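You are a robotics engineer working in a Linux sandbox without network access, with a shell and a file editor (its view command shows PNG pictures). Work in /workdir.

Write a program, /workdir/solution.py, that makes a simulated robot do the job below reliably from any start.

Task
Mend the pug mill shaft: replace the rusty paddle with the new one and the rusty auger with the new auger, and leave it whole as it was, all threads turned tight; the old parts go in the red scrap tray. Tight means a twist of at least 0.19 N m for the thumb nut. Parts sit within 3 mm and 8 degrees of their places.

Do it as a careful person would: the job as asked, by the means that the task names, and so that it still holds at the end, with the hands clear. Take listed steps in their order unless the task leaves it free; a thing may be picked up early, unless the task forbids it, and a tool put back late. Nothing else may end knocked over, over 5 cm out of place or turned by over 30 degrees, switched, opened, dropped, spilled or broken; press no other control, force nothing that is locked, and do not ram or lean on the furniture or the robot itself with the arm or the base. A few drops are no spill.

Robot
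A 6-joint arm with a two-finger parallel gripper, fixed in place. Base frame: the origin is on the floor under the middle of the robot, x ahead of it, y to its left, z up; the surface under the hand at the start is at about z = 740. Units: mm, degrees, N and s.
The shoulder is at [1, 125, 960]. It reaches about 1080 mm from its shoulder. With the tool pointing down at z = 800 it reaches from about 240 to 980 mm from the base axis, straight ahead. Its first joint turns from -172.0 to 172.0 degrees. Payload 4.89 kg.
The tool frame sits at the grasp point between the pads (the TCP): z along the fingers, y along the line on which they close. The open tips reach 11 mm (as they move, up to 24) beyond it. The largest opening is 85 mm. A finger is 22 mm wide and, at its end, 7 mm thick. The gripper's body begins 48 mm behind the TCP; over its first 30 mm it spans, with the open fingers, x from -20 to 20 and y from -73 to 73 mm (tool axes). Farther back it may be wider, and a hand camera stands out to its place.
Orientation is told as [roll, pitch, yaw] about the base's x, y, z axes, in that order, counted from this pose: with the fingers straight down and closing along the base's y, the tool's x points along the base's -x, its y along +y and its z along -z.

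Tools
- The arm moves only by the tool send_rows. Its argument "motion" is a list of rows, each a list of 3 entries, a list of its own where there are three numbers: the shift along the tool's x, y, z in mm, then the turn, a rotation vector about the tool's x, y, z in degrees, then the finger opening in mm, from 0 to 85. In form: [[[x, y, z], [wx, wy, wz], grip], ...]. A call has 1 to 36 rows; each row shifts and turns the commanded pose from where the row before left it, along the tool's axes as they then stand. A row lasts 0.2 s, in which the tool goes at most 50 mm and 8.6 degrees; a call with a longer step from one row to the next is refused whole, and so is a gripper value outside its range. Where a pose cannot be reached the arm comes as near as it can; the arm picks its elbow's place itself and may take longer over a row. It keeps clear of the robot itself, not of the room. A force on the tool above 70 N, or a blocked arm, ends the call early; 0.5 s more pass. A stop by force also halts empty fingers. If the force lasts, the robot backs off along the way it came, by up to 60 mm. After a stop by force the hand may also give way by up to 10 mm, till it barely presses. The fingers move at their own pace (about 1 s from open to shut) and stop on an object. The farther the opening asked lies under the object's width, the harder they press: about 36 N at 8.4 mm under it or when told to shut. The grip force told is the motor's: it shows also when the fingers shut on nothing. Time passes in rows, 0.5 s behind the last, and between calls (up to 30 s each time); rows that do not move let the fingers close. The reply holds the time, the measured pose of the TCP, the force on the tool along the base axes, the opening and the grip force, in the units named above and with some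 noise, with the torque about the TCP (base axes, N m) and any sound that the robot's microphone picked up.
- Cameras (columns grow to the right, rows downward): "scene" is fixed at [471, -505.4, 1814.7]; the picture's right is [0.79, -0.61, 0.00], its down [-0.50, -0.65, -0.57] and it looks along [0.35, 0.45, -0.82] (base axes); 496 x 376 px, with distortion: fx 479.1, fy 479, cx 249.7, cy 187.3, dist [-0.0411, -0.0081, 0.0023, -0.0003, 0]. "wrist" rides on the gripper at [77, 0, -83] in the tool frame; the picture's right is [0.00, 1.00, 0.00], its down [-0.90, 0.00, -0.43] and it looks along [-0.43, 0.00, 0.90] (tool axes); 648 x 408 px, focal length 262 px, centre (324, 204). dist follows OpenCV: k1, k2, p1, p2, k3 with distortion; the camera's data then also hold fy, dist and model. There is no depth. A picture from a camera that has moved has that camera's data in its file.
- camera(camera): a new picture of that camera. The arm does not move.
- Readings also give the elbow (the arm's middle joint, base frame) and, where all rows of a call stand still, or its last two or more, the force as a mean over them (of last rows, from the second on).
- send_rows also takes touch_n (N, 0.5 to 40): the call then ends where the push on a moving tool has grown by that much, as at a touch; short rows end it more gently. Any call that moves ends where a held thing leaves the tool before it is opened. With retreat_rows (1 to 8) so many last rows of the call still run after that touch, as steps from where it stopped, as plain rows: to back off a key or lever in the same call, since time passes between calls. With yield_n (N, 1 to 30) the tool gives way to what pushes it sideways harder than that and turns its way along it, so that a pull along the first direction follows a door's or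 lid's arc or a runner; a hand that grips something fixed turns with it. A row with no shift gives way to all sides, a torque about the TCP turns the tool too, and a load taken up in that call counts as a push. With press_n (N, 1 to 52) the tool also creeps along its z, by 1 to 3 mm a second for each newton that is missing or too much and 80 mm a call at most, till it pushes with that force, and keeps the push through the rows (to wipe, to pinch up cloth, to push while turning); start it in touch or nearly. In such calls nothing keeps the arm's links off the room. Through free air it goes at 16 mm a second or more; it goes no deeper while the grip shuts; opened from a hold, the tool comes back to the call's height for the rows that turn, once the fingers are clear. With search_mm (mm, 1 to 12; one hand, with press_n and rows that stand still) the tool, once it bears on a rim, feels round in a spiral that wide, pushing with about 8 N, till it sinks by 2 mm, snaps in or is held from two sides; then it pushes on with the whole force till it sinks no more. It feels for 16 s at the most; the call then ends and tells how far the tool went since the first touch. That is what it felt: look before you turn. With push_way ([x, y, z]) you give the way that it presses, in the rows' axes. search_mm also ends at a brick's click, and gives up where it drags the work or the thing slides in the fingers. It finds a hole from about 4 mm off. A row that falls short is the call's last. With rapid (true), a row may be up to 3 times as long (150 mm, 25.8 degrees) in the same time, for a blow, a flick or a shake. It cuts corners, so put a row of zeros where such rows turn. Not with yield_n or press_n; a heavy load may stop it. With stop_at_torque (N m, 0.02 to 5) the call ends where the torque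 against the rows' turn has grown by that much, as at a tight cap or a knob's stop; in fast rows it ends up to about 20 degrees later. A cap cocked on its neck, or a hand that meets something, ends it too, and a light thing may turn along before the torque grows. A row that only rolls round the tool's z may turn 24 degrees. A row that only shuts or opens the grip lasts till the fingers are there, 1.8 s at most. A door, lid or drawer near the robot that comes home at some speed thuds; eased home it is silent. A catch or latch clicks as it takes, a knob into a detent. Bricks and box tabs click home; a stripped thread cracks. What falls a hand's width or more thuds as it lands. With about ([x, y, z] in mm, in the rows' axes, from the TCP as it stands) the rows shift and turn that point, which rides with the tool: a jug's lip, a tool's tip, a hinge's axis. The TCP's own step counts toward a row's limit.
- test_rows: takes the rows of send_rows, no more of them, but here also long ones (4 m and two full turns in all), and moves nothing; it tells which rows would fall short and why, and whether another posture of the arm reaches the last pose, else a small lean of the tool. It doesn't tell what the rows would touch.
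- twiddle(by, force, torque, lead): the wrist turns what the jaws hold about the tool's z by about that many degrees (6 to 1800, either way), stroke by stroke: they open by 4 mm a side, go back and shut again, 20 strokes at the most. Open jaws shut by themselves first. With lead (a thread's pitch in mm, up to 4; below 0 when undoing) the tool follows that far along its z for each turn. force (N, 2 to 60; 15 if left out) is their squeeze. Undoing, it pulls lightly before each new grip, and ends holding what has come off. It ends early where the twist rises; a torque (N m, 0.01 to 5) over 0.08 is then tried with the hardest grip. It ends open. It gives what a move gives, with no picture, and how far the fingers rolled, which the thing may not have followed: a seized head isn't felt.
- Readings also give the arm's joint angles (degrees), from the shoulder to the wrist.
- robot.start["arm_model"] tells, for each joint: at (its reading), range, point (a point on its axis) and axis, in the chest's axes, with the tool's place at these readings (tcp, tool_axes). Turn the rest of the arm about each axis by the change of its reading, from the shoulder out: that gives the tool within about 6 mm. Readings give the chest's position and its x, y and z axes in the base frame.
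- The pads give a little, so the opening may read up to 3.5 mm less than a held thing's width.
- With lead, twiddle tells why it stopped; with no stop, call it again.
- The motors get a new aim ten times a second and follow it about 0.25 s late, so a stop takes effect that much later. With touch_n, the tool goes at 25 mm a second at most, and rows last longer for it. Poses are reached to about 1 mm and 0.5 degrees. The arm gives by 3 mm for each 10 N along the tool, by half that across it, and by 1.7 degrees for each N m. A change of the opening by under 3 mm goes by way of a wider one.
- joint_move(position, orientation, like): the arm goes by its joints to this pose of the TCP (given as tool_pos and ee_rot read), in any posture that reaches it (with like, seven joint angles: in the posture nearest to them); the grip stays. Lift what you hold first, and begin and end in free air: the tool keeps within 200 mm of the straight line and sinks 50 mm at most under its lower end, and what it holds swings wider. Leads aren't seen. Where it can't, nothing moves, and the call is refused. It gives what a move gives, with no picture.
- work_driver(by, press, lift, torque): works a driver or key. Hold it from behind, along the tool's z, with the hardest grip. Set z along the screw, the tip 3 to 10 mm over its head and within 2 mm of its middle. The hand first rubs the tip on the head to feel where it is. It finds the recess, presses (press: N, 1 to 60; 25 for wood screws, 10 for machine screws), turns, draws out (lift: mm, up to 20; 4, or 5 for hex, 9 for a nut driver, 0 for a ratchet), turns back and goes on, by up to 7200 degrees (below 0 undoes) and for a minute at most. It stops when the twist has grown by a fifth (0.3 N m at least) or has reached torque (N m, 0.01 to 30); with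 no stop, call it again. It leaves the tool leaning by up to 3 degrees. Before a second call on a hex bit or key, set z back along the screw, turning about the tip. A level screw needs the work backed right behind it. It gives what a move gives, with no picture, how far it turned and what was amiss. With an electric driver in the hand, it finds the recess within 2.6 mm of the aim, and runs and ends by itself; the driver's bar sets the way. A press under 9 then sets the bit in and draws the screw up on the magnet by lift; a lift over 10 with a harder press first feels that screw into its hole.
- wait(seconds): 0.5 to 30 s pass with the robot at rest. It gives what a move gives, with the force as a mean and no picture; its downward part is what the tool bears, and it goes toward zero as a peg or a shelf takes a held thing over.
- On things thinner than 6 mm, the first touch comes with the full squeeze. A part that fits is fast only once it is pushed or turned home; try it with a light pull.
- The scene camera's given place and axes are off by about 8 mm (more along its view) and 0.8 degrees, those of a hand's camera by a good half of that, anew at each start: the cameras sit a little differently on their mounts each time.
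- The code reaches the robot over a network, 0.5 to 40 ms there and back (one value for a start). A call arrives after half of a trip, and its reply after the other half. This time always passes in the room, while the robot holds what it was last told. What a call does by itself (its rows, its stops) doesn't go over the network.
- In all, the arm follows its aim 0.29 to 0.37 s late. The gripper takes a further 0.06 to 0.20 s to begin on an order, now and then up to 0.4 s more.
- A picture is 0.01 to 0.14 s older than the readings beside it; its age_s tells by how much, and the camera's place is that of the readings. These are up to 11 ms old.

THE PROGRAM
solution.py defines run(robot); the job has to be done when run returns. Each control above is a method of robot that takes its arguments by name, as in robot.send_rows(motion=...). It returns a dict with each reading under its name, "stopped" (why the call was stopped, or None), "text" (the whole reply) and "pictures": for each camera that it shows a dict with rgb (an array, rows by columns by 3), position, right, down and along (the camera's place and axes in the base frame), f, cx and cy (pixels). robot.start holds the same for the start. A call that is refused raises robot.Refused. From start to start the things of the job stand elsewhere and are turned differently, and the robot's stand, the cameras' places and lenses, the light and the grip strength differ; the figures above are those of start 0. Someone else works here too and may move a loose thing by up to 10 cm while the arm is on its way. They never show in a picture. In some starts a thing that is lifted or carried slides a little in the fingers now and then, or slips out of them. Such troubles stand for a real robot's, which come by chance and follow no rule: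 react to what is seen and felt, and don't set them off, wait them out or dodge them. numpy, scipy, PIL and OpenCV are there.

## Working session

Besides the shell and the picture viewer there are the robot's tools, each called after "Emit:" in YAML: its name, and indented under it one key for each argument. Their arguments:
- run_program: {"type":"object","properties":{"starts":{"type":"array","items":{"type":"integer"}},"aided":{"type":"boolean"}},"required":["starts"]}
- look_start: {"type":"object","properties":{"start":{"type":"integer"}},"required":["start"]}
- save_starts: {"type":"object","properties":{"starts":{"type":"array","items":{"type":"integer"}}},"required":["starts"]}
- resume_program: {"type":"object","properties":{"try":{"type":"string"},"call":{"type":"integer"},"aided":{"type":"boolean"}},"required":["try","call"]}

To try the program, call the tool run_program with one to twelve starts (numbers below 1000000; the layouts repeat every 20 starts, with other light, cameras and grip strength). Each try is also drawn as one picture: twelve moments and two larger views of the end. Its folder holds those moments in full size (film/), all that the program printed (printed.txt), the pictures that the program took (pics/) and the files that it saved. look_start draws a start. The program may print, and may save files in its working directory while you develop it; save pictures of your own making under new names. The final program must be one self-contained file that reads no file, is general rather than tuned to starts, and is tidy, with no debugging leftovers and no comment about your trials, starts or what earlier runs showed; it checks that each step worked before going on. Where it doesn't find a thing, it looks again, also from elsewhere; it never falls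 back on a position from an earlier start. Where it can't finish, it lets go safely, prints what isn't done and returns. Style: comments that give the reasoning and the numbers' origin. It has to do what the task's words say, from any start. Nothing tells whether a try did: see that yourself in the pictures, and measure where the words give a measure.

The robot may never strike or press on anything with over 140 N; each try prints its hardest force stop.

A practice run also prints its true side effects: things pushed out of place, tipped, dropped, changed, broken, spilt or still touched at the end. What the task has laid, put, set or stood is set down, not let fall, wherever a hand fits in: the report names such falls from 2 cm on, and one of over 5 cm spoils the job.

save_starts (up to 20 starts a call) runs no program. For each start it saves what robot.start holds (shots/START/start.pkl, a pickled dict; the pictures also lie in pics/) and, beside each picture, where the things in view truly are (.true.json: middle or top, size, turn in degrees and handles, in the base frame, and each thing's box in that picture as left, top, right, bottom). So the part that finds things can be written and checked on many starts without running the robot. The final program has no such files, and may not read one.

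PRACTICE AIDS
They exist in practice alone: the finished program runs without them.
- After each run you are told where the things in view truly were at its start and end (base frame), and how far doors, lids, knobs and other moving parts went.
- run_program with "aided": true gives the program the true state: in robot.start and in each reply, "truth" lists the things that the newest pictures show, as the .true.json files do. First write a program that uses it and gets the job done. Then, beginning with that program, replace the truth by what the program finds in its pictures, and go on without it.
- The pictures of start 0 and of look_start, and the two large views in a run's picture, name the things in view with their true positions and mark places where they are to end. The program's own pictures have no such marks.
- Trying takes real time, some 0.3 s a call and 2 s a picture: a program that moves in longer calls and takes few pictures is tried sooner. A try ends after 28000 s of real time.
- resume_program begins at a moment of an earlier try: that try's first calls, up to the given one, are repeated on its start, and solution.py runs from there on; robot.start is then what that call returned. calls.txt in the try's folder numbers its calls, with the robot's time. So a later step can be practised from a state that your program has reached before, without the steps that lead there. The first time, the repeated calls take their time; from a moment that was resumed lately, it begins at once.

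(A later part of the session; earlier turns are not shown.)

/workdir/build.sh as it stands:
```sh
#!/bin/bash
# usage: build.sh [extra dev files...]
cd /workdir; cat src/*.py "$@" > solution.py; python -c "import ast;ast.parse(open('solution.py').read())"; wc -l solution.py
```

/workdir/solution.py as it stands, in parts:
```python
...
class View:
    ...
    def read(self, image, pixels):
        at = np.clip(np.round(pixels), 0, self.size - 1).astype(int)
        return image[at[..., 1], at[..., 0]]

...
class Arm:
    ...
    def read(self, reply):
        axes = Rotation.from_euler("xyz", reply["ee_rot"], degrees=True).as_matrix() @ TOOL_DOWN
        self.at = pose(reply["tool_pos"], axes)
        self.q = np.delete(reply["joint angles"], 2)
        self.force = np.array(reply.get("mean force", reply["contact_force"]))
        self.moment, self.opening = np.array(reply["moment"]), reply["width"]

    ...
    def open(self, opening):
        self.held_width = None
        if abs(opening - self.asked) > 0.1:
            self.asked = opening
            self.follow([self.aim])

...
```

```bash
cd /workdir; cat src/f_bench.py
```

```text
# ---------------------------------------------------------------------------------------------
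# Looking about
# ---------------------------------------------------------------------------------------------

CAMERA, GAZE = np.array([77.0, 0.0, -83.0]), np.array([-0.43, 0.0, 0.90])  # in tool axes, from the task


class Bench:
    """What is known of the things, and the looking that keeps it up to date."""

    def __init__(self, robot):
        self.robot, self.arm = robot, Arm(robot)
        self.table = 740.0      # as the task tells it; the survey measures it
        self.mount = np.eye(4)  # how the hand's camera is off its told pose
        self.grey = None        # the table's colour in that camera
        self.plans = []         # pictures from above, to tell where there is table
        self.stand = Thing("shaft", STAND_KIND, "steel")
        self.leaflet = Thing("leaflet", LEAFLET_KIND, "white")
        self.tray = Thing("scrap tray", TRAY_KIND, "red")
        self.nut = Thing("thumb nut", NUT_KIND, "brass")
        self.new_paddle = Thing("new paddle", PADDLE_KIND, "steel")
        self.old_paddle = Thing("rusty paddle", PADDLE_KIND, "rust")
        self.new_auger = Thing("new auger", AUGER_KIND, "blue")
        self.old_auger = Thing("rusty auger", AUGER_KIND, "rust")
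        self.good_paddles = [Thing("good paddle", PADDLE_KIND, "steel") for _ in range(PADDLES - 1)]
        self.movable = [self.tray, self.new_auger, self.old_auger, self.nut, self.old_paddle,
                        *self.good_paddles, self.new_paddle]
        self.stack = []                        # the parts on the shaft, from the lowest up
        self.held = None                       # the part in the fingers
        self.in_hand = self.as_gripped = None  # its pose in the tool: as last seen, and at first

    def bodies(self, *but, guessed=False):
        return [(thing.kind.mesh, thing.pose) for thing in [self.stand, self.leaflet, *self.movable]
                if thing.pose is not None and (guessed or not thing.lost) and thing not in (self.held, *but)]

    def room(self, *but):
        return Room(self.arm.kinematics, self.table, self.bodies(*but, guessed=True))

    def loose(self):
        return [thing for thing in self.movable if thing not in (self.held, *self.stack)]

    def on_shaft(self, height):
        return self.stand.pose[:3, 3] + UP * height

    def off_shaft(self, point):
        return np.hypot(*(point - self.on_shaft(0))[:2])

    def seat(self, level):
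        return self.stand.pose @ stack_seats()[level]

    def way_to(self, goal):
        arm = self.arm
        start = arm.kinematics.joints(arm.aim)
        load = None if self.held is None else (self.held.kind, self.in_hand)
        return self.room().route(arm.q if start is None else start, goal, arm.opening, load)

    def travel(self, goal):
        rows = self.way_to(goal)
        if rows is None:
            raise Setback("there is no free way for the arm")
        if not self.arm.follow(rows):
            raise Setback("the arm met something on its way")

    def picture(self):
        """A picture from the hand. A held part may have slid, so its pose is measured in it."""
        arm = self.arm
        arm.feel(1)  # a picture is up to 0.14 s older than its pose, so let the arm come to rest
        picture = self.robot.camera(camera="wrist")["pictures"]["wrist"]
        view = View(picture, arm.at, arm.opening, self.mount, self.grey)
        if self.held is not None:
            kind = self.held.kind
            in_hand, score = best(fit_in_hand(view, kind, guess) for guess in (self.as_gripped, self.in_hand))
            if score > POSSIBLE:
                self.in_hand = in_hand
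            view.free &= ~view.covered_by([(kind.mesh, view.tool @ self.in_hand)])
        return view

    def look_at(self, target, distance, lean=-10, turn=0, unlike=None, but=()):
        """A picture of a point from as near to this lean, and this turn from the outward heading, as
        the arm can get. With `unlike`, from a direction that differs from that view's by 35 degrees."""
        room, bodies = self.room(), self.bodies(*but)

        def viewpoints():
            for yaw, tilt, farther in sorted(
                    itertools.product(range(-165, 181, 15), range(-40, 51, 10), (1.0, 1.4, 2.0)),
                    key=lambda way: abs(wrap(way[0] - turn)) / 3 + abs(way[1] - lean) + 100 * way[2]):
                axes = tool_axes(bearing(target) + yaw, tilt)
                eye = target - axes @ GAZE * distance * farther
                tool = pose(eye - axes @ CAMERA, axes)
                new = unlike is None or unlike.eye[:3, 2] @ axes @ GAZE < np.cos(np.radians(35))
                if new and room.clearance(tool, self.arm.opening) > 30 and not hidden(eye, [target], bodies)[0]:
                    yield tool

        for goal in itertools.islice(viewpoints(), 12):
            if self.way_to(goal) is not None:
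                self.travel(goal)
                return self.picture()
        raise Setback("there is no place to look from")

    def side_views(self, ways=((-45, 45), (45, 45))):
        """Pictures of the whole shaft, each from a (turn, lean)."""
        return [self.look_at(self.on_shaft(150), 250, lean, turn, but=[self.stand, *self.movable])
                for turn, lean in ways]

    def overview(self, place, turn=0):
        """A picture of the table round a place, from 130 mm above the tallest thing; None out of reach."""
        spot = place - 110 * heading(bearing(place) + turn)  # the camera looks ahead of the hand
        tool = pose([*spot[:2], self.table + LEAFLET_TOP[2] + 130], tool_axes(bearing(place) + turn, 0))
        q = self.room().over(tool, tool[2, 3])
        if q is None:
            return None
        self.travel(self.arm.kinematics.links(q)[0])
        return self.picture()

    def find_shaft(self):
        """Find the shaft roughly: where the start's pictures suggest it, else all round the robot."""
        start = self.robot.start["pictures"]
        hints = [spot_shaft(View(start[camera]), self.table) for camera in ("scene", "wrist")]
        sweep = [750 * heading(angle) for angle in (0, 45, 90, -45, -90)]
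        for place in [hint for hint in hints if hint is not None] + sweep:
            view = self.overview(place)
            spot = None if view is None else spot_shaft(view, self.table)
            if spot is not None and np.hypot(*(spot - place)[:2]) > 100:
                view = self.overview(spot)
                spot = None if view is None else spot_shaft(view, self.table)
            if spot is None:
                continue
            (frame, _), score = best(fit_shaft([view], upright(spot, yaw), self.mount, WIDE[1:], free_mount=False)
                                     for yaw in range(0, 180, 15))
            if score > SURE:
                self.stand.stands_at(frame)
                return view
        raise Setback("the shaft isn't to be seen")

    def stack_up(self, rusty):
        """Enter the parts of the whole shaft, with the rusty paddle at that level."""
        self.stack = [*self.good_paddles, self.old_auger, self.nut]
        self.stack.insert(rusty, self.old_paddle)
        for level, thing in enumerate(self.stack):
            thing.stands_at(self.seat(level))

    def note_leaflet(self, views):
        frame, score = find_leaflet(views, self.leaflet, self.on_shaft(0))
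        if score > 0.2:  # a doubtful card is better kept clear of as well
            self.leaflet.stands_at(frame)

    def survey(self):
        """Measure the shaft from all sides, which also tells how the camera sits, and find the rest."""
        self.arm.open(85.0)
        self.arm.unwind()
        first = self.find_shaft()
        self.grey = first.grey
        self.stack_up(0)
        self.note_leaflet([View(self.robot.start["pictures"]["scene"]), first])
        views = [first, *self.side_views(((-120, 15), (-45, 45), (45, 45), (120, 15)))]
        (frame, mount), score = fit_shaft(views, self.stand.pose, self.mount, (10, 8, 6, 4, 3, 2, 1.5, 1, 0.8))
        if score < SURE:
            raise Setback("the pictures of the shaft don't agree")
        self.stand.pose, self.mount, self.table = frame, mount, frame[2, 3]
        whole = whole_shaft(frame)
        rust = [colour_share(views, self.old_paddle, whole[k][1], whole[:k] + whole[k + 1:])
                for k in range(1, PADDLES + 1)]
        if max(rust) < 0.5:
            raise Setback("no paddle looks rusty")
        self.stack_up(int(np.argmax(rust)))
        self.note_leaflet(views)
        nearer = self.overview(self.on_shaft(0) - 200 * heading(bearing(self.on_shaft(0))))
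        self.plans = [view for view in (first, nearer) if view is not None]
        for view in self.plans:
            self.refresh(view)
        for view in self.plans:  # there is table under the loose things, too
            view.busy &= ~view.covered_by(self.bodies(self.stand, self.leaflet, *self.stack))

    def confirm(self, view, thing):
        """The pose of an upright thing at its last place or within a push of it (100 mm), or None."""
        others = self.bodies(thing)
        found = [refine([view], thing, thing.pose, LYING, FINE, others)]
        if found[0][1] < SURE + 0.1:
            found += search(view, thing, thing.middle, 130, thing.pose[2, 3], others)
        found = [fit for fit in found if fit[1] > SURE and seen_share(view, thing, fit[0], others) > 0.5]
        return best(found)[0] if found else None

    def refresh(self, view):
        """Follow the loose things that this picture shows: someone may have moved them."""
        for thing in self.loose():
            others = self.bodies(thing)
            if thing.pose is None:
                for frame, score in search(view, thing, self.on_shaft(0), 450, self.table, others)[:1]:
                    if score > SURE + 0.05:
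                        thing.stands_at(frame)
            elif (not thing.fallen and seen_share(view, thing, thing.pose, others) > 0.25
                  and view.steepness(thing.middle) > 25):
                frame = self.confirm(view, thing)
                if frame is not None:
                    thing.stands_at(frame)
                elif thing is self.tray and colour_share([view], thing, thing.pose, others) < 0.8:
                    thing.lost = True

    def sightings(self, thing):
        """Places where the thing may be: its last one, then what pictures from all over suggest."""
        last = self.on_shaft(0) if thing.pose is None else thing.middle
        if not thing.lost:
            yield thing.pose
        outward = bearing(self.on_shaft(0))
        stops = [(last, 0), None] + [(self.on_shaft(0) + 260 * heading(outward + angle), turn)
                                     for angle, turn in ((75, -60), (180, 0), (-75, 60))]
        tried, radius = [], 700 if thing is self.nut else 400  # the nut can roll
        for stop in stops:
            if stop is None:
                view = View(self.robot.camera(camera="scene")["pictures"]["scene"])
            else:
                view = self.overview(*stop)
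                if view is None:
                    continue
                self.refresh(view)
            for frame, score in search(view, thing, last, radius, self.table, self.bodies(thing), thing.fallen):
                middle = apply(frame, thing.kind.middle)
                if score > POSSIBLE and all(np.linalg.norm(middle - other) > 50 for other in tried):
                    tried.append(middle)
                    yield frame

    def inspect(self, thing):
        """The pose, any way up, from the last close picture and one more; None if the thing isn't there."""
        first, others = thing.seen, self.bodies(thing)
        found = search(first, thing, thing.middle, 80, self.table, others, any_way_up=True)[:6]
        if not found or found[0][1] < POSSIBLE:
            return None
        thing.pose = found[0][0]
        thing.seen = self.look_at(thing.middle, 190 + thing.kind.radius, 30, unlike=first, but=self.loose())
        found += search(thing.seen, thing, thing.middle, 30, self.table, others, any_way_up=True)[:6]
        fits = [refine([first, thing.seen], thing, guess, ANYHOW, WIDE[1:], others)
                for frame, _ in found for guess in (frame, flipped(thing.kind, frame))]
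        # Nothing sinks into the table, so each mm of that counts against a fit.
        frame, score = max(fits, key=lambda fit: fit[1] - 0.04 * max(0, self.table - 1 - thing.kind.lowest(fit[0])))
        if thing is self.nut:
            frame = with_collar([first, thing.seen], frame, others)
        if thing.kind is PADDLE_KIND and frame[2, 2] < 0:  # a paddle is the same either way up
            frame = flipped(thing.kind, frame)
        return levelled(thing.kind, frame, self.table) if score > SURE else None

    def seek_on_table(self, thing):
        last = thing.pose
        for guess in self.sightings(thing):
            thing.pose, thing.lost = guess, True
            thing.seen = self.look_at(thing.middle, 190 + thing.kind.radius, but=self.loose())
            self.refresh(thing.seen)
            frame = None if thing.fallen else self.confirm(thing.seen, thing)
            if frame is None and thing is not self.tray:
                frame = self.inspect(thing)
            if frame is not None:
                thing.stands_at(frame)
                return True
            thing.pose, thing.lost = last, True
        return False

    def seek_on_shaft(self, thing):
        """Look whether a part sits or hangs on the shaft. One that has come to its place joins the stack."""
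        if thing is self.tray or self.nut in self.stack:
            return False
        views, seat = self.side_views(), self.seat(len(self.stack))
        frame, score = search_shaft(views, thing, seat, self.table, self.bodies(thing))
        if score < SURE:
            return False
        if thing is self.nut:  # it rests anywhere on its thread
            seat = shifted(seat, UP * np.clip(frame[2, 3] - seat[2, 3], 0, THREAD_RUN))
        if thing.kind.sits_at(frame, seat):
            self.stack.append(thing)
            frame = seat
        thing.stands_at(frame)
        thing.seen = views[-1]
        return True

    def locate(self, thing):
        """Find a loose thing, wherever it has got to, and measure it from close by."""
        if self.held is None:
            self.arm.open(85.0)
        ways = [self.seek_on_table, self.seek_on_shaft]
        # A slip is told up to half a second late, when the hand may have gone on by 120 mm.
        if thing.pose is not None and self.off_shaft(thing.middle) < (120 if thing.lost else 30):
            ways.reverse()
            thing.lost = True
        if not any(seek(thing) for seek in ways):
            thing.lost, thing.fallen = True, thing is not self.tray
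            raise Setback(f"the {thing.name} isn't to be seen")

    def sits_right(self, views, thing):
        """Whether these pictures show a part of the stack where it should be."""
        frame, score = refine(views, thing, thing.pose, THREADED, FINE, self.bodies(thing))
        return score > POSSIBLE and thing.kind.sits_at(frame, thing.pose)
```

```bash
cd /workdir; sed -n 1,340p src/g_job.py
```

```text
# ---------------------------------------------------------------------------------------------
# Choosing grips and places
# ---------------------------------------------------------------------------------------------

TAKE_GAP, LEAVE_GAP = 16, 8  # how much wider than the part the fingers are on the way in, and out


def grip_width(kind, grip):
    """What lies between the pads: a blade, the hub's length or its diameter."""
    if np.hypot(*apply(grip, finger_tip(2 * HUB) * UP)[:2]) > 2 * HUB:
        return BLADE_WIDTH
    return kind.high[2] if abs(grip[2, 1]) > 0.7 else 2 * HUB


def level_enough(axes):
    """Whether the hand can be low over the table with these axes; the camera needs the most room."""
    return axes[2, 2] < -np.cos(np.radians(72)) and axes[2, 0] > -np.sin(np.radians(49))


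def fits_round(kind, grip):
    """Whether the hand, open or shut, stays clear of the part's own blades or flights."""
    itself = Room(None, None, [(kind.mesh, np.eye(4))], step=3)
    return all(itself.gap(grip, hand_boxes(grip_width(kind, grip) + more), 2) > 1.5 for more in (4, TAKE_GAP))


@functools.cache
def end_grips(kind):
    """Makeshift grips: on either end of the hub, from any side and as deep as can be, or on a blade's end."""
    grips = []
    for end, yaw, lean in itertools.product((np.eye(4), flipped(kind, np.eye(4))),
                                            range(0, 360, 15), range(-60, 46, 15)):
        ways = ((30 / depth, end @ hub_grip(yaw, lean, kind.high[2] - depth)) for depth in (13, 10, 8))
        grips += itertools.islice((way for way in ways if fits_round(kind, way[1])), 1)
    if kind is PADDLE_KIND:
        ways = (upright((0, 0, 0), end) @ shifted(hub_grip(yaw, lean, 3), [54, 0, 0])
                for end in (0, 180) for yaw in (0, 180) for lean in range(-60, 46, 15))
        grips += [(8.0, grip) for grip in ways if fits_round(kind, grip)]
    return grips


def side_grips(kind, frame):
    """Grips from the side of the hub, for a part that lies on its side or upside down."""
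    if abs(frame[2, 2]) > 0.97:
        yaws = range(0, 360, 20)
    else:  # with the closing line level
        yaws = bearing(frame[2, :2]) + np.array([0, 180])
    heights = (44, 48) if kind is AUGER_KIND else [kind.middle[2]]  # the auger: above its flights
    ways = [(tool_axes(yaw, lean), h) for yaw in yaws for lean in range(-130, 131, 5) for h in heights]
    if kind is PADDLE_KIND:  # on its side it offers only the hub's two faces
        ways += [(rot([0, 0, a]) @ rot([b, 0, 0]), heights[0]) for a in range(0, 360, 15) for b in (90, -90)]
    grips = []
    for axes, height in ways:
        width = grip_width(kind, pose(axes=axes))
        # The tips reach 8 mm past the hub's middle; 3 mm on a face, since one of them will end underneath.
        depth = 8 if width == 2 * HUB else 3
        grip = pose(height * UP - axes[:, 2] * (finger_tip(width) - depth), axes)
        if level_enough(frame[:3, :3] @ axes) and fits_round(kind, grip):
            grips.append((0.0, grip))
    return grips


def twist(tool):
    """A small cost for turning the hand away from its easiest posture, the camera towards the robot."""
    return abs(wrap(bearing(tool[:3, 1]) - 90 - bearing(tool[:3, 3]))) / 180


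class Planner(Bench):
    """Each of the `..._places` gives, for a part, a function from a grip to (cost, the part's pose)."""

    def __init__(self, robot):
        super().__init__(robot)
        self.taken = []  # spots on the table that turned out not to be bare

    def over_shaft(self, frame):
        return self.off_shaft(frame[:3, 3]) < 12  # as far as a bore can be off the stud

    def rise(self, frame):
        """How far a part goes straight up: over the stud, over the tray's rim, or under the blades hardly at all."""
        if self.over_shaft(frame):
            return max(self.table + STUD_TOP + 14 - frame[2, 3], 0)
        return TRAY_RIM + 15 if self.off_shaft(frame[:3, 3]) > 2 * PADDLE_KIND.radius else 9

    def crowding(self, room, thing, frame, grip, gap):
        """A cost for how tight it is for the hand at a part's pose; infinite if it can't work there."""
        tool, width = frame @ grip, grip_width(thing.kind, grip)
        rise = UP * self.rise(frame)
        stops = [(tool, gap), (room.kinematics.behind(tool), gap), (shifted(tool, rise), 0),
                 (tool @ pose(-20 * UP), gap), (shifted(tool, rise / 2), 0)]
        if any(room.kinematics.joints(stop) is None for stop, _ in stops):
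            return np.inf
        least = 20.0
        for stop, more in stops:
            least = min(least, room.clearance(stop, width + more))
            if least < 1.5:
                return np.inf
        return 20 / least - 1

    def choose(self, thing, grips, goals):
        """The cheapest (grip, goal) for which the hand has room, or None."""
        room, lowest, choice = self.room(thing), np.inf, None
        pairs = [(a + b, grip, goal) for a, grip in grips for b, goal in goals(grip)]
        for cost, grip, goal in sorted(pairs, key=lambda pair: pair[0]):
            if cost > lowest - 0.2:
                break
            cost += self.crowding(room, thing, goal, grip, LEAVE_GAP)
            if cost < lowest:
                lowest, choice = cost, (grip, goal)
        return choice

    def usable(self, thing, grips):
        """Those of the grips for which there is room where the part is now, with that cost added."""
        room, result = self.room(thing), []
        for cost, grip in grips:
            cost += self.crowding(room, thing, thing.pose, grip, TAKE_GAP)
            if cost < np.inf:
                way = np.abs(room.kinematics.joints(thing.pose @ grip) - self.arm.q).max()
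                result.append((cost + way / 400, grip))
        return result

    def plan_grip(self, thing, places):
        """A grip, and the places that it is for: these or, as a step towards them, some on the table."""
        kind = thing.kind
        if not thing.fallen:
            grips = self.usable(thing, kind.grips)
            for where in (places, self.table_places):
                choice = self.choose(thing, grips, where(thing))
                if choice is not None:
                    return choice[0], where
        grips = self.usable(thing, kind.grips + end_grips(kind) + side_grips(kind, thing.pose))
        choice = self.choose(thing, grips, self.righting_places(thing))
        if choice is None:
            raise Setback(f"there is no way to grip the {thing.name}")
        return choice[0], self.righting_places

    def shaft_places(self, thing):
        """The next place on the shaft, in the turns that look alike."""
        seat = self.seat(len(self.stack))
        places = [seat @ upright((0, 0, 0), yaw) for yaw in range(0, 360, thing.kind.period or 30)]
        return lambda grip: [(twist(frame @ grip), frame) for frame in places]

    def in_tray(self, thing):
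        if thing is self.held or thing.lost or self.tray.pose is None:
            return False
        corners = apply(inv(self.tray.pose) @ thing.pose, thing.kind.mesh.corners)
        return (np.abs(corners[:, :2]) < TRAY_HALF).all() and corners[:, 2].min() < TRAY_FLOOR + 10

    def tray_poses(self, kind):
        """Upright poses all over the tray's floor."""
        for yaw in range(0, 360, 15 if kind is PADDLE_KIND else 30):
            # The wall's foot is 5 mm inside the rim; 5 mm more are left for error. The tray's sides
            # differ by so little that a picture may mix them up, so the shorter one counts for both.
            play = TRAY_HALF.min() - 10 - np.abs(kind.mesh.corners @ rot([0, 0, yaw]).T)[:, :2].max(0).round()
            for share in itertools.product((-1, 0, 1) if kind is AUGER_KIND else (-1, -0.6, 0, 0.6, 1), repeat=2):
                yield self.tray.pose @ upright([*(play * share), TRAY_FLOOR], yaw)

    def room_left(self, *poses):
        """How far the paddle and the hand could stay from the auger, were it at these poses in the tray."""
        room, hand = self.room(self.old_auger, self.old_paddle), hand_boxes(2 * HUB + LEAVE_GAP)
        auger = Room(None, None, [(AUGER, frame) for frame in poses])
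        ways = [(min(auger.part_gap(PADDLE_KIND, frame), auger.gap(frame @ LEANING_GRIP, hand, 30)), frame)
                for frame in self.tray_poses(PADDLE_KIND) if room.kinematics.joints(frame @ LEANING_GRIP) is not None]
        return next((gap for gap, frame in sorted(ways, key=lambda way: -way[0])
                     if self.crowding(room, self.old_paddle, frame, LEANING_GRIP, LEAVE_GAP) < 6), 0.0)

    def tray_places(self, thing):
        """Poses in the tray, as far as can be from the other old part or from where that is to go."""
        @functools.cache
        def room_beside(x, y):
            return self.room_left(*(upright([x, y, self.table + TRAY_FLOOR], yaw) for yaw in (0, 90)))

        room, places = self.room(thing, self.tray), []
        first = thing is self.old_auger and not self.in_tray(self.old_paddle)
        for frame in self.tray_poses(thing.kind):
            gap = room.part_gap(thing.kind, frame, 30)
            if gap > 4:
                places.append((-room_beside(*frame[:2, 3].round()) / 4 if first else -gap / 20, frame))
        return lambda grip: [(cost + twist(frame @ grip), frame) for cost, frame in places]

    def free_spots(self, thing):
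        """Bare places on the table near the shaft as (cost, spot): roomy ones at an easy reach first."""
        points, spots = np.vstack([self.room(thing).points, *self.taken])[:, :2], []
        for radius, angle in itertools.product(range(150, 351, 40), range(0, 360, 10)):
            spot = self.on_shaft(0) + radius * heading(angle)
            space = np.hypot(*(points - spot[:2]).T).min() - thing.kind.radius
            if space < 30:
                continue
            # An edge within 90 mm may be the table's.
            shares = [share for share in (view.clutter(spot, 90) for view in self.plans) if share is not None]
            if min(shares, default=1) < 0.02:
                awkward = abs(np.hypot(*spot[:2]) - 620) / 150 + max(0, abs(bearing(spot)) - 70) / 10
                spots.append((max(0, 100 - space) / 25 + awkward + radius / 200, spot))
        return sorted(spots, key=lambda pair: pair[0])

    def table_places(self, thing):
        """Upright poses on the table. A paddle has to lie so that the leaning hand can take it again."""
        room, places = self.room(thing), []
        for (cost, spot), turn in itertools.product(self.free_spots(thing)[:30], range(-60, 91, 30)):
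            frame = upright(spot, bearing(spot) + turn)
            if thing.kind is PADDLE_KIND:
                cost += abs(turn) / 30 + self.crowding(room, thing, frame, LEANING_GRIP, TAKE_GAP)
            if cost < np.inf:
                places += [(cost, frame), (cost, frame @ upright((0, 0, 0), 180))]
        return lambda grip: [(cost + twist(frame @ grip), frame) for cost, frame in places]

    def righting_places(self, thing):
        """Poses on the table, as nearly upright as the grip allows. From a small tilt the part settles
        on its foot; from a large one it may stay on its side, best with its top towards the robot."""
        room, spots = self.room(thing), self.free_spots(thing)[:16:4]

        def goals(grip):
            hinge = grip[:3, 1] * [1, 1, 0] if abs(grip[2, 1]) < 0.7 else np.array([1.0, 0, 0])
            hinge /= np.linalg.norm(hinge)
            hand = hand_boxes(grip_width(thing.kind, grip) + LEAVE_GAP)
            lies = (resting(thing.kind, rot(tilt * hinge), np.zeros(3), self.table)
                    for tilt in sorted(range(-125, 126, 5), key=abs))
            possible = (lie for lie in lies if level_enough(lie @ grip) and room.table_gap(lie @ grip, hand) > 4)
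            for lie in itertools.islice(possible, 0, 7, 3):
                tilt = tilt_of(lie)
                for yaw, (cost, spot) in itertools.product(range(0, 360, 30), spots):
                    frame = upright([*spot[:2], 0], yaw) @ lie
                    away = frame[:3, 2] @ heading(bearing(spot))
                    yield cost + tilt / 4 + (2 + 2 * away if tilt > 45 else twist(frame @ grip)), frame

        return goals


# ---------------------------------------------------------------------------------------------
# Handling
# ---------------------------------------------------------------------------------------------

TIGHT = 0.31  # N m: the task asks for 0.19, and a reading has about 0.03 of noise
STROKE = 328  # degrees: nearly all that the last joint can roll


class Fitter(Planner):
    def __init__(self, robot):
        super().__init__(robot)
        self.engaged = False  # the fingers are round a part, so the hand can only leave along its z
        self.amiss = None     # a part on the shaft that has to come off and go on again
        self.tight = False
        self.lifts = collections.Counter()

    @property
    def held_pose(self):
        return self.arm.at @ self.in_hand

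    def last_look(self, thing):
        """From just behind the grip, see that a loose part is still there, and measure it once more."""
        view, others = self.picture(), self.bodies(thing)
        spread = ANYHOW if thing.fallen else SETTLED
        frame, _ = refine([thing.seen, view], thing, thing.pose, spread, FINE, others)
        alone, score = refine([view], thing, frame, np.ones(6), FINE[1:], others)
        if score < POSSIBLE + 0.05 or apart(alone, thing.pose)[0] > 6:
            raise Setback(f"the {thing.name} has moved")
        if thing.kind is NUT_KIND or thing.fallen:  # keep the axes that the grip was chosen for
            frame = shifted(thing.pose, apply(frame, thing.kind.middle) - thing.middle)
        thing.pose = frame

    def reach(self, thing, grip):
        """Put the open fingers round a part."""
        arm = self.arm
        self.travel(arm.kinematics.behind(thing.pose @ grip))
        if thing not in self.stack:
            self.last_look(thing)
        arm.open(grip_width(thing.kind, grip) + TAKE_GAP)
        self.engaged = True
        if not arm.line(thing.pose @ grip, step=5, touch_n=8):
            raise Setback(f"the fingers touched something on the way to the {thing.name}")
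        arm.settle(thing.pose @ grip)

    def grasp(self, thing, width=2 * HUB):
        if not self.arm.shut(width):
            raise Setback(f"the fingers didn't get the {thing.name}")

    def let_go(self):
        """Open a little, and draw the hand back along its z."""
        arm = self.arm
        if self.held is not None:
            self.held.pose, self.held = self.held_pose, None
        arm.open(max(arm.asked, (arm.held_width or 2 * HUB) + LEAVE_GAP))
        self.engaged = False
        clear = arm.kinematics.behind(arm.aim)
        arm.line(arm.aim @ pose(-20 * UP), step=7)
        arm.line(clear, step=17)

    def lay_down(self):
        """Lower the held part onto whatever is right below it, and let go."""
        self.arm.line(shifted(self.arm.aim, UP * (self.table - self.held_pose[2, 3] - 10)), step=5, touch_n=5)
        self.held.lost = self.held.fallen = True
        self.let_go()

    def note_slip(self):
        """The held part has fallen: onto the shaft if it was over it, else onto the table."""
        thing, frame = self.held, self.held_pose
        foot = self.table + (SQUARE_TOP if self.off_shaft(frame[:3, 3]) < 30 else 0)
        thing.pose = shifted(frame, UP * min(foot - frame[2, 3], 0))
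        thing.lost, thing.fallen, self.held = True, True, None

    def give_way(self):
        """Move with what pushes the held part sideways."""
        arm = self.arm
        push = arm.feel() * [1, 1, 0]
        if np.linalg.norm(push) > 2.5:  # well above the noise of a mean
            arm.line(shifted(arm.aim, push * min(1.5 * arm.SIDEWAYS_GIVE, 2.5 / np.linalg.norm(push))))

    def lift(self):
        """Draw the held part straight up till it is free."""
        arm = self.arm
        top = arm.at[2, 3] + self.rise(self.held_pose)
        for _ in range(8):
            if arm.line(shifted(arm.aim, UP * (top - arm.aim[2, 3])), step=5, touch_n=20):
                self.engaged = False
                return
            self.give_way()
        raise Setback(f"the {self.held.name} doesn't come free")

    def take(self, thing):
        """The gripped part is the hand's from now on; lift it."""
        self.held = thing
        self.lifts[thing] += 1
        self.in_hand = self.as_gripped = inv(self.arm.at) @ thing.pose
        if thing in self.stack:
            self.stack.remove(thing)
        if thing is self.amiss:
            self.amiss = None
        self.lift()
        if self.over_shaft(thing.pose):  # had it slid down in the fingers, it would still be on the stud
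            self.picture()
            if self.rise(self.held_pose) > 4:
                self.lift()

    def pick_up(self, thing, places):
        """Pick a part up for these places or, failing that, for the table. Gives the ones chosen."""
        if self.lifts[thing] > 15:  # turning a fallen part over takes up to three
            raise GiveUp(f"the {thing.name} can't be got to its place")
        if self.lifts[thing] % 5 == 4:  # it may be the wrong way up: lay it down and look it over
            places = self.righting_places
        grip, places = self.plan_grip(thing, places)
```

```bash
cd /workdir; sed -n 341,660p src/g_job.py
```

```text
        self.reach(thing, grip)
        self.grasp(thing, grip_width(thing.kind, grip))
        self.take(thing)
        return places

    def bring(self, places):
        """Carry the held part over one of these places, and see that the place is still as it was."""
        thing = self.held
        for _ in range(5):
            choice = self.choose(thing, [(0, inv(self.in_hand))], places(thing))
            if choice is None:
                break
            grip, goal = choice
            hover = shifted(goal @ grip, UP * self.rise(goal))
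            self.travel(hover if self.over_shaft(goal) else self.vantage(hover))
            before = {other: other.pose for other in self.loose() if not other.lost}
            view = self.picture()
            self.refresh(view)
            if self.tray.lost and places == self.tray_places:
                self.locate(self.tray)
            elif any(apart(other.pose, frame)[0] > 6 for other, frame in before.items()):
                continue
            elif places not in (self.tray_places, self.shaft_places) and self.occupied(view, thing, goal):
                self.taken.append(goal[:3, 3])
            elif self.crowding(self.room(), thing, goal, inv(self.in_hand), LEAVE_GAP) < np.inf:
                return goal
        raise Setback(f"there is no room to put the {thing.name} down")

    def vantage(self, hover):
        """A pose a little farther back, from which the camera sees past the held part, if there is one."""
        farther = self.arm.kinematics.behind(hover)
        return hover if self.room().clearance(farther, self.arm.opening) < 15 else farther

    def occupied(self, view, thing, goal):
        share = view.clutter(np.append(goal[:2, 3], self.table), thing.kind.radius + 10, self.bodies())
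        return share is not None and share > 0.08

    def touch_down(self, goal):
        """Lower the held part till the table or the tray bears it."""
        for above, step, touch in ((self.rise(goal), 10, 8), (5, 5, 5), (-8, 1.5, 4)):
            if not self.arm.line(shifted(goal @ inv(self.in_hand), UP * above), step=step, touch_n=touch):
                break
        return abs(self.held_pose[2, 3] - goal[2, 3]) < 6.5

    def line_up(self, seat, height):
        """Hold the part exactly in line with its seat, with its foot at that height on the shaft."""
        tool = shifted(seat @ inv(self.in_hand), UP * (self.table + height - seat[2, 3]))
        arrived = self.arm.line(tool, step=5, touch_n=6)
        if arrived:
            self.arm.settle(tool)
        return arrived

    def slide_home(self, seat):
        """Slide a paddle or the auger down the square shaft, giving way where it binds."""
        arm = self.arm
        if not (self.line_up(seat, STUD_TOP + 4) and self.line_up(seat, SQUARE_TOP + 9)):
            return False
        for _ in range(8):
            left = self.held_pose[2, 3] - seat[2, 3]
            arm.line(shifted(arm.aim, -UP * min(left + 3, 30)), step=4 if left > 27 else 2, touch_n=8)
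            if self.held_pose[2, 3] - seat[2, 3] < 1.5:
                return True
            self.give_way()
        self.picture()  # it may be home all the same, having slid down in the fingers
        return self.held.kind.sits_at(self.held_pose, seat)

    def slip_nut_on(self, seat):
        """Lower the nut over the stud's plain end, down to where the thread begins."""
        arm, thread = self.arm, seat[2, 3] + THREAD_RUN
        self.line_up(seat, STUD_TOP + 3)
        arm.line(shifted(arm.aim, UP * (thread - 2 - self.held_pose[2, 3])), step=1.5, touch_n=4)
        if self.held_pose[2, 3] > thread + 3:
            arm.follow([arm.aim] * 5, press_n=8, search_mm=4, push_way=(-arm.aim[2, :3]).tolist())
            arm.aim = arm.at
        return self.held_pose[2, 3] < thread + 3

    def put(self, places):
        """Put the held part at one of these places, and let go."""
        thing = self.held
        if places != self.shaft_places:
            lower = self.touch_down
        else:
            lower = self.slip_nut_on if thing is self.nut else self.slide_home
        for _ in range(3):
            goal = self.bring(places)
            self.engaged = True
            if lower(goal):
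                break
            self.lift()
        else:
            raise Setback(f"the {thing.name} doesn't go down to its place")
        self.let_go()
        if places == self.shaft_places:
            thing.stands_at(shifted(goal, UP * THREAD_RUN * (thing is self.nut)))
            thing.lost = not self.sits_right([self.picture()], thing)
            if not thing.lost:
                self.stack.append(thing)
        else:
            thing.stands_at(pose([*thing.pose[:2, 3], goal[2, 3]], goal[:3, :3]))
            thing.fallen = places == self.righting_places

    def move(self, thing, places):
        """Take a part to one of these places, or a step towards that: a look at it, or a better lie."""
        if thing not in self.stack and (thing.seen is None or thing.seen.tool is not self.arm.at):
            self.locate(thing)
        elif thing is self.nut and thing in self.stack:
            self.unscrew()
            self.put(places)
        else:
            self.put(self.pick_up(thing, places))

    def reach_nut(self, way):
        """Come down on the nut with the wrist wound up for a stroke: `way` is 1 to tighten, -1 to undo."""
        place, grip = self.nut.pose[:3, 3], hub_grip(0, 0, 5)
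        q = self.arm.kinematics.joints(upright(place, bearing(place)) @ grip)
        if q is None:
            raise GiveUp("the thumb nut is out of reach")
        self.nut.pose = upright(place, q[0] + way * STROKE / 2)
        self.reach(self.nut, grip)

    def wind_back(self, angle):
        self.arm.open(2 * HUB + 10)
        self.arm.roll(angle)

    def nut_holds(self):
        """Pull lightly at the gripped nut: a free one comes along, one on its thread stays."""
        arm = self.arm
        start = arm.at[2, 3]
        arm.line(shifted(arm.aim, UP * 7), step=1.5, touch_n=6)
        holds = arm.at[2, 3] - start < 3
        arm.line(shifted(arm.aim, UP * (start - arm.aim[2, 3])), step=3)
        return holds

    def thread_left(self):
        return self.nut.pose[2, 3] - self.table - NUT_FOOT

    def unscrew(self):
        self.tight = False
        self.reach_nut(-1)
        for _ in range(12):
            self.grasp(self.nut)
            self.arm.roll(-STROKE, THREAD_PITCH)
            self.nut.pose = shifted(self.nut.pose, UP * THREAD_PITCH * STROKE / 360)
            if self.thread_left() > THREAD_RUN - 1 and not self.nut_holds():
                self.take(self.nut)
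                return
            self.wind_back(STROKE)
        raise GiveUp("the thumb nut doesn't come off")

    def tighten(self):
        arm, nut, caught = self.arm, self.nut, False
        self.reach_nut(1)
        for stroke in range(14):
            self.grasp(nut)
            start = arm.q[5]
            # Slowly near the end: fast rows would run 20 degrees past the stop.
            turn = 23.5 if self.thread_left() > THREAD_PITCH else 8.0
            free = arm.roll(STROKE / 2 - start, THREAD_PITCH, turn, stop_at_torque=0.14)
            sunk = THREAD_PITCH * (arm.q[5] - start) / 360
            caught = caught or self.nut_holds()
            if caught:
                nut.pose = shifted(nut.pose, -UP * min(sunk, self.thread_left()))
                self.tight = not free and self.nip_up()
            if self.tight or (stroke > 1 and not caught):
                break
            self.wind_back(-STROKE / 2 - arm.q[5])
        self.let_go()
        if not self.tight:
            self.amiss = nut
            raise Setback("the thumb nut doesn't get tight")

    def nip_up(self):
        """Turn on in small steps; true when the mean of two readings in a row shows the nut tight."""
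        arm, last = self.arm, 0.0
        for _ in range(25):
            if arm.q[5] > STROKE / 2:
                break
            arm.roll(3.0)
            torque = -arm.moment @ arm.at[:3, 2]
            if (torque + last) / 2 > TIGHT:
                return True
            last = torque
        return False


# ---------------------------------------------------------------------------------------------
# The job
# ---------------------------------------------------------------------------------------------

class Job(Fitter):
    MOST_STEPS = 120  # the job takes about 15 when nothing goes wrong
    MOST_REPEATS = 5  # of one and the same setback

    def __init__(self, robot):
        super().__init__(robot)
        self.wanted = []   # the stack as it is to be
        self.redone = []   # parts that the last check has had put on anew
        self.doubted = []  # things to be measured anew, since a step keeps failing
        self.checked = False

    def check_work(self):
        """Look the finished shaft and the tray over, and go clear."""
        views = self.side_views()
        for level, thing in enumerate(self.stack):
            thing.pose = self.seat(level)
        handled = self.stack[self.stack.index(self.new_paddle):]
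        self.amiss = next((thing for thing in handled if not self.sits_right(views, thing)), None)
        if self.amiss is not None:
            trouble = GiveUp if self.amiss in self.redone else Setback
            self.redone.append(self.amiss)
            raise trouble(f"the {self.amiss.name} doesn't sit at its place")
        for thing in (self.tray, self.old_auger, self.old_paddle):
            self.locate(thing)
        self.overview(self.on_shaft(0))
        self.checked = True

    def undone(self):
        tasks = [(self.in_tray(thing), f"the {thing.name} isn't in the scrap tray")
                 for thing in (self.old_paddle, self.old_auger)]
        tasks += [(thing in self.stack and thing is not self.amiss, f"the {thing.name} isn't at its place on the shaft")
                  for thing in self.wanted or (self.new_paddle, self.new_auger)]
        tasks += [(self.tight, "the thumb nut hasn't been tightened"), (self.checked, "the last check isn't passed")]
        return [text for done, text in tasks if not done]

    def free_hand(self):
        """After a setback: put down what is held, wherever there is room, and get the fingers clear."""
        if self.held is not None and not self.engaged:
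            self.put(self.righting_places)
        elif self.held is not None:
            self.lay_down()
        elif self.engaged:
            self.let_go()

    def scrap(self, thing):
        """Take an old part to the tray. An auger that has fallen into its middle has to make room first."""
        if thing is self.old_paddle and self.room_left(self.old_auger.pose) < 2:
            thing = self.old_auger
        self.move(thing, self.tray_places)

    def next_step(self):
        """Do the first thing that is still to be done, going by what is known now."""
        self.checked = False
        self.free_hand()
        lost = [thing for thing in self.movable if thing.lost]
        astray = [thing for thing in (self.old_auger, self.old_paddle)
                  if thing not in self.stack and not self.in_tray(thing)]
        if not self.wanted:
            self.survey()
            swap = {self.old_paddle: self.new_paddle, self.old_auger: self.new_auger}
            self.wanted = [swap.get(thing, thing) for thing in self.stack]
        elif lost:
            self.locate(lost[0])
        elif self.doubted:
            thing = self.doubted.pop()
            thing.fallen = thing is not self.tray
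            self.locate(thing)
        elif astray:
            self.scrap(astray[0])
        elif self.stack != self.wanted[:len(self.stack)] or self.amiss is not None:
            if self.stack[-1] in self.wanted:
                self.move(self.stack[-1], self.table_places)
            else:
                self.scrap(self.stack[-1])
        elif self.stack != self.wanted:
            self.move(self.wanted[len(self.stack)], self.shaft_places)
        elif not self.tight:
            self.tighten()
        else:
            self.check_work()

    def work(self):
        setbacks = collections.Counter()
        for _ in range(self.MOST_STEPS):
            if not self.undone():
                return
            try:
                self.next_step()
            except Slipped:
                if self.held is not None:
                    print(f"Setback: the {self.held.name} slipped out of the fingers.")
                    self.note_slip()
            except Setback as trouble:
                print(f"Setback: {trouble}.")
                setbacks[str(trouble)] += 1
                if setbacks[str(trouble)] == 3:
                    self.doubted = [thing for thing in self.loose() if not thing.lost]
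                if setbacks[str(trouble)] == self.MOST_REPEATS:
                    raise GiveUp(trouble) from trouble
        raise GiveUp("the work doesn't get on")

    def withdraw(self):
        """End safely: set down what is held, at worst right below, and take the hand away."""
        with contextlib.suppress(Setback):
            self.free_hand()
        with contextlib.suppress(Setback):
            if self.held is not None:
                self.lay_down()
        with contextlib.suppress(Setback):
            self.overview(self.arm.at[:3, 3])


def run(robot):
    job = Job(robot)
    try:
        job.work()
        print("The shaft is mended, and the old parts are in the scrap tray.")
    except Exception as reason:  # GiveUp, or anything unforeseen: the hand must not stay in the work
        print(f"Giving up: {reason}.")
        job.withdraw()
        print(f"Not done: {'; '.join(job.undone())}.")
```

```bash
cd /workdir; grep -v '^    #' runs/026_start61/log.txt | cut -c1-220 | head -150
```

```text
[0s #0] survey
[0s #0] overview 
[26s #15] overview 
  -> survey cpu 5.6 stand [388.4 671.7 740.8] yaw 135.07 mount [-0.4  5.6 -5.2] [ 0.7 -0.4 -0.4] leaflet [775.7 765.4 871. ]
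     rusty paddle: [388.4 671.7 850.8] yaw 135.1 tilt 0.0  ERR [-0.6 -0.3  0.8] yaw 0.1 truetilt 0
     scrap tray: [170.  889.1 744.8] yaw 134.7 tilt 0.0  ERR [-0.  -1.9  0.8] yaw -0.3 truetilt None
     new auger: [639.4 443.6 767.7] yaw 120.2 tilt 0.0  ERR [-1.6 -0.4  0.7] yaw 0.2 truetilt 0
     new paddle: [341.9 535.7 754.8] yaw 135.1 tilt 0.0  ERR [-1.1 -1.3  0.8] yaw 0.1 truetilt 0
[34s #18] move thumb nut table_places
[34s #18] unscrew
[34s #18] reach thumb nut 
  -> reach cpu 0.1 thumb nut: [388.4 671.7 955.8] yaw -110.4 tilt 0.0  ERR [-0.6 -0.3  0.8] yaw -0.0 truetilt 0 lean 0
[103s #47] nut_holds
  -> nut_holds cpu 0.0 True
[114s #53] nut_holds
  -> nut_holds cpu 0.0 False
[117s #55] lift
  -> in hand slid [-0.5 -0.1 -2.9] [ 0.2 -0.9  0.1] thumb nut: [388.2 671.6 992.2] yaw -110.5 tilt 1.0  ERR [-0.8 -0.4  1.2] yaw 0.0 truetilt 0
[120s #58] put table_places
[120s #58] choose thumb nut  <lambda>
  -> choose cpu 0.0 grip lean 1 goal [172.3 593.  740.8] yaw 104 tilt 0
  -> in hand slid [0.3 0.3 0.5] [-0.1  0.5 -0. ] thumb nut: [171.1 593.8 864.5] yaw 104.0 tilt 0.4  ERR [ 0.1 -0.2  1.5] yaw -0.0 truetilt 1
[127s #61] occupied  thumb nut 
  -> occupied cpu 0.0 False 0.0
[127s #61] touch_down 
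  -> touch_down cpu 0.0 True off [-0.9  1.1  0. ]
[135s #64] let_go
[139s #67] move rusty auger tray_places
[139s #67] choose rusty auger  <lambda>
  -> choose cpu 0.0 grip lean 0 goal [215.2 888.8 744.7] yaw 75 tilt 0
[139s #67] reach rusty auger 
  -> reach cpu 0.2 rusty auger: [388.4 671.7 919.8] yaw 135.1 tilt 0.0  ERR [-0.6 -0.3  0.8] yaw 0.1 truetilt 0 lean 0
[156s #75] lift
  -> in hand slid [ 0.1  0.  -0.5] [ 0.4 -0.4 -0.1] rusty auger: [ 387.4  672.  1008.5] yaw 135.2 tilt 0.6  ERR [-0.6 -0.   1.5] yaw 0.2 truetilt 0
[161s #78] put tray_places
[161s #78] choose rusty auger  <lambda>
  -> choose cpu 0.0 grip lean 1 goal [215.2 888.8 744.7] yaw 75 tilt 0
  -> in hand slid [ 0.5 -0.2  0.4] [-0.   0.1 -0.2] rusty auger: [213.4 887.8 817.2] yaw 75.1 tilt 0.4  ERR [-0.6 -0.2  1.2] yaw 0.1 truetilt 1
[170s #81] touch_down 
  -> touch_down cpu 0.0 True off [-1.9 -0.6  0.4]
[175s #84] let_go
[178s #87] move good paddle table_places
[178s #87] choose good paddle  <lambda>
  -> choose cpu 0.0 grip lean 42 goal [449.2 327.  740.8] yaw -144 tilt 0
[178s #87] reach good paddle 
  -> reach cpu 0.2 good paddle: [388.4 671.7 878.8] yaw -134.9 tilt 0.0  ERR [-0.6 -0.3  0.8] yaw 0.1 truetilt 0 lean 42
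[191s #93] lift
  -> in hand slid [-0.4 -0.  -0.3] [0.  0.1 0.1] good paddle: [388.3 671.5 994.7] yaw -134.9 tilt 0.2  ERR [-0.7 -0.5  0.7] yaw 0.1 truetilt 0
[197s #96] put table_places
[197s #96] choose good paddle  <lambda>
  -> choose cpu 0.0 grip lean 42 goal [449.2 327.  740.8] yaw -144 tilt 0
### DEV DROP good paddle at [414.2, 483.9, 988.8] call 98
!!! [203s #99] SETBACK it left the fingers
[203s #99] locate good paddle
[205s #100] overview  
  -> refresh MOVED 164 new paddle: [489.8 465.9 754.8] yaw 116.8 tilt 0.0  ERR [-1.2 -1.1  0.8] yaw -0.2 truetilt 180
[218s #106] inspect good paddle
  -> locate cpu 18.9 good paddle: [361.7 508.4 758.8] yaw -42.3 tilt 89.9  ERR [-0.3  0.4  0.8] yaw -0.3 truetilt 90
[229s #109] move rusty paddle tray_places
[229s #109] choose rusty paddle  <lambda>
  -> choose cpu 0.6 grip lean 42 goal [134.2 923.  745. ] yaw 60 tilt 0
[229s #109] reach rusty paddle 
  -> reach cpu 0.1 rusty paddle: [388.4 671.7 850.8] yaw 135.1 tilt 0.0  ERR [-0.6 -0.3  0.8] yaw 0.1 truetilt 0 lean 42
[249s #117] lift
  -> in hand slid [ 0.2  0.5 -0.4] [-0.2 -0.1 -0. ] rusty paddle: [389.3 670.6 994.7] yaw 135.3 tilt 0.1  ERR [-0.7 -0.4  0.7] yaw 0.3 truetilt 0
[256s #120] put tray_places
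[256s #120] choose rusty paddle  <lambda>
  -> choose cpu 0.2 grip lean 42 goal [129.1 917.9 745. ] yaw 60 tilt 0
### DEV DROP rusty paddle at [134.8, 865.0, 878.7] call 122
!!! [264s #123] SETBACK it left the fingers
[264s #123] locate rusty paddle
[265s #124] overview  
  -> refresh MOVED 6 rusty auger: [219.5 886.9 771.7] yaw 75.9 tilt 0.0  ERR [-0.5 -1.1  0.7] yaw -0.1 truetilt 0
[277s #130] inspect rusty paddle
  -> locate cpu 11.8 rusty paddle: [119.8 854.5 758.6] yaw -41.9 tilt 0.0  ERR [-0.2 -0.5  0.6] yaw 0.1 truetilt 180
[284s #133] move new paddle shaft_places
[284s #133] locate new paddle
  -> locate cpu 0.2 new paddle: [490.2 466.8 754.7] yaw 116.6 tilt 0.0  ERR [-0.8 -0.2  0.7] yaw -0.4 truetilt 180
[292s #136] move new paddle shaft_places
[292s #136] choose new paddle  <lambda>
  -> choose cpu 0.0 grip lean 42 goal [388.4 671.7 836.8] yaw 135 tilt 0
[292s #136] reach new paddle 
  -> reach cpu 0.1 new paddle: [490.1 466.8 754.7] yaw 116.6 tilt 0.0  ERR [-0.9 -0.2  0.7] yaw -0.4 truetilt 180 lean 42
[305s #143] lift
[307s #144] put shaft_places
[307s #144] choose new paddle  <lambda>
  -> choose cpu 0.0 grip lean 42 goal [388.4 671.7 836.8] yaw 135 tilt 0
### DEV DROP new paddle at [497.0, 484.5, 866.8] call 146
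!!! [311s #147] SETBACK it left the fingers
[311s #147] locate new paddle
[313s #148] overview  
[327s #154] inspect new paddle
  -> locate cpu 16.2 new paddle: [491.3 468.1 754.8] yaw -64.4 tilt 0.0  ERR [-0.7  0.1  0.8] yaw -0.4 truetilt 180
[336s #157] move new paddle shaft_places
[336s #157] choose new paddle  <lambda>
  -> choose cpu 0.0 grip lean 42 goal [388.4 671.7 836.8] yaw -45 tilt 0
[336s #157] reach new paddle 
  -> reach cpu 0.1 new paddle: [490.9 467.9 754.6] yaw -64.1 tilt 0.0  ERR [-1.1 -0.1  0.6] yaw -0.1 truetilt 180 lean 42
[354s #166] lift
[356s #167] put shaft_places
[356s #167] choose new paddle  <lambda>
  -> choose cpu 0.0 grip lean 42 goal [388.4 671.7 836.8] yaw -45 tilt 0
### DEV DROP new paddle at [419.8, 625.9, 1015.8] call 169
!!! [364s #170] SETBACK it left the fingers
[364s #170] locate new paddle
[365s #171] seek_on_shaft new paddle
  -> seek_on_shaft cpu 2.4 False
[378s #177] overview  
[396s #183] inspect new paddle
  -> locate cpu 17.7 new paddle: [575.  646.2 754.8] yaw 165.3 tilt 0.0  ERR [-1.   0.2  0.8] yaw -0.7 truetilt 180
[403s #186] move new paddle shaft_places
[403s #186] choose new paddle  <lambda>
  -> choose cpu 0.0 grip lean 42 goal [388.4 671.7 836.8] yaw 135 tilt 0
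[403s #186] reach new paddle 
  -> reach cpu 0.2 new paddle: [575.1 646.3 754.6] yaw 165.6 tilt 0.0  ERR [-0.9  0.3  0.6] yaw -0.4 truetilt 180 lean 42
[423s #195] lift
[426s #196] put shaft_places
[426s #196] choose new paddle  <lambda>
  -> choose cpu 0.0 grip lean 42 goal [388.4 671.7 836.8] yaw 135 tilt 0
  -> in hand slid [-0.   0.7 -0.3] [ 0.2 -0.   0.1] new paddle: [386.6 671.2 994.3] yaw 134.9 tilt 0.1  ERR [-0.4  0.2  1.3] yaw -0.1 truetilt 180
[430s #199] slide_home 
  -> slide_home cpu 0.0 True off [-0.1 -0.8  0.1]
[450s #212] let_go
[454s #217] sits_right  new paddle
  -> sits_right cpu 0.0 True new paddle score 0.80 off [ 0.1  0.3 -0.2] [ 0.  -0.1 -0.1]
[454s #217] move good paddle shaft_places
[454s #217] locate good paddle
[462s #221] inspect good paddle
  -> locate cpu 9.7 good paddle: [361.5 508.  758.8] yaw -42.3 tilt 90.0  ERR [-0.5 -0.   0.8] yaw -0.3 truetilt 90
[470s #224] move good paddle shaft_places
[470s #224] choose good paddle  goals
  -> choose cpu 0.0 grip lean 90 goal [443.9 410.7 753.4] yaw 120 tilt 45
[470s #224] reach good paddle 
  -> reach cpu 0.1 good paddle: [361.4 508.  758.8] yaw -42.3 tilt 90.0  ERR [-0.6  0.   0.8] yaw -0.3 truetilt 90 lean 4
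[489s #233] lift
[491s #234] put righting_places
[491s #234] choose good paddle  goals
  -> choose cpu 0.0 grip lean 90 goal [444.6 411.2 754.5] yaw 120 tilt 50
  -> in hand slid [ 0.3 -0.7 -0.1] [ 0.2  0.4 -0.2] good paddle: [474.3 427.8 862.1] yaw 120.4 tilt 49.6  ERR [ 0.3 -0.2  1.1] yaw -0.6 truetilt 130
[500s #237] occupied  good paddle 
  -> occupied cpu 0.1 False 0.0
[500s #237] touch_down 
  -> touch_down cpu 0.0 True off [0.9 0.2 0.6]
[507s #240] let_go
[511s #243] move good paddle shaft_places
[511s #243] locate good paddle
[518s #247] inspect good paddle
  -> locate cpu 9.5 good paddle: [446.2 410.6 754.8] yaw 113.2 tilt 0.0  ERR [-0.8 -0.4  0.8] yaw 0.2 truetilt 180
[526s #250] move good paddle shaft_places
[526s #250] choose good paddle  <lambda>
```

```bash
cd /workdir; ./build.sh; awk 'length>120{print FILENAME": "FNR": "length}' src/*.py
cat > dev/lint.py <<'E'
import ast,re,collections,builtins,sys
src=open('solution.py').read(); tree=ast.parse(src)
words=collections.Counter(re.findall(r'[A-Za-z_]\w*',re.sub(r'#.*','',src)))
names=set()
for n in ast.walk(tree):
    if isinstance(n,(ast.FunctionDef,ast.ClassDef)): names.add(n.name)
    elif isinstance(n,ast.Name) and isinstance(n.ctx,ast.Store): names.add(n.id)
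    elif isinstance(n,ast.Attribute) and isinstance(n.ctx,ast.Store): names.add(n.attr)
    elif isinstance(n,ast.alias): names.add(n.asname or n.name)
loads=set(n.id for n in ast.walk(tree) if isinstance(n,ast.Name) and isinstance(n.ctx,ast.Load))|set(n.attr for n in ast.walk(tree) if isinstance(n,ast.Attribute) and isinstance(n.ctx,ast.Load))
print('never read:',sorted(names-loads))
for f in ast.walk(tree):
    if isinstance(f,ast.FunctionDef):
        st={n.id for n in ast.walk(f) if isinstance(n,ast.Name) and isinstance(n.ctx,ast.Store)}|{a.arg for a in f.args.args}
        ld={n.id for n in ast.walk(f) if isinstance(n,ast.Name) and isinstance(n.ctx,ast.Load)}
        u=st-ld-{'_','self'}
        if u: print(f.name,'unused',u)
args={a.arg for f in ast.walk(tree) if isinstance(f,(ast.FunctionDef,ast.Lambda)) for a in f.args.args+f.args.kwonlyargs+[x for x in (f.args.vararg,f.args.kwarg) if x]}
exc={n.name for n in ast.walk(tree) if isinstance(n,ast.ExceptHandler)}
print('undefined:',{n.id for n in ast.walk(tree) if isinstance(n,ast.Name) and isinstance(n.ctx,ast.Load)}-names-args-exc-set(dir(builtins)))
L=src.split('\n')
for i,l in enumerate(L):
    if l!=l.rstrip(): print('trailing',i+1)
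    if l.startswith('# -----') and L[i+1].startswith('# ') and not L[i-1].startswith('#'):
        k=0
        while L[i-1-k]=='': k+=1
        if k!=2: print('blank lines before banner',i+1,k)
E
python dev/lint.py; grep -n -i -E "start [0-9]|trial|try |tries|run [0-9]|earlier|debug|truth" solution.py | grep -E '#|"""' 
```

```text
2019 solution.py
src/d_find.py: 180: 126
never read: ['_']
undefined: set()
blank lines before banner 22 1
blank lines before banner 317 1
1865:            # Slowly near the end: fast rows would run 20 degrees past the stop.
```

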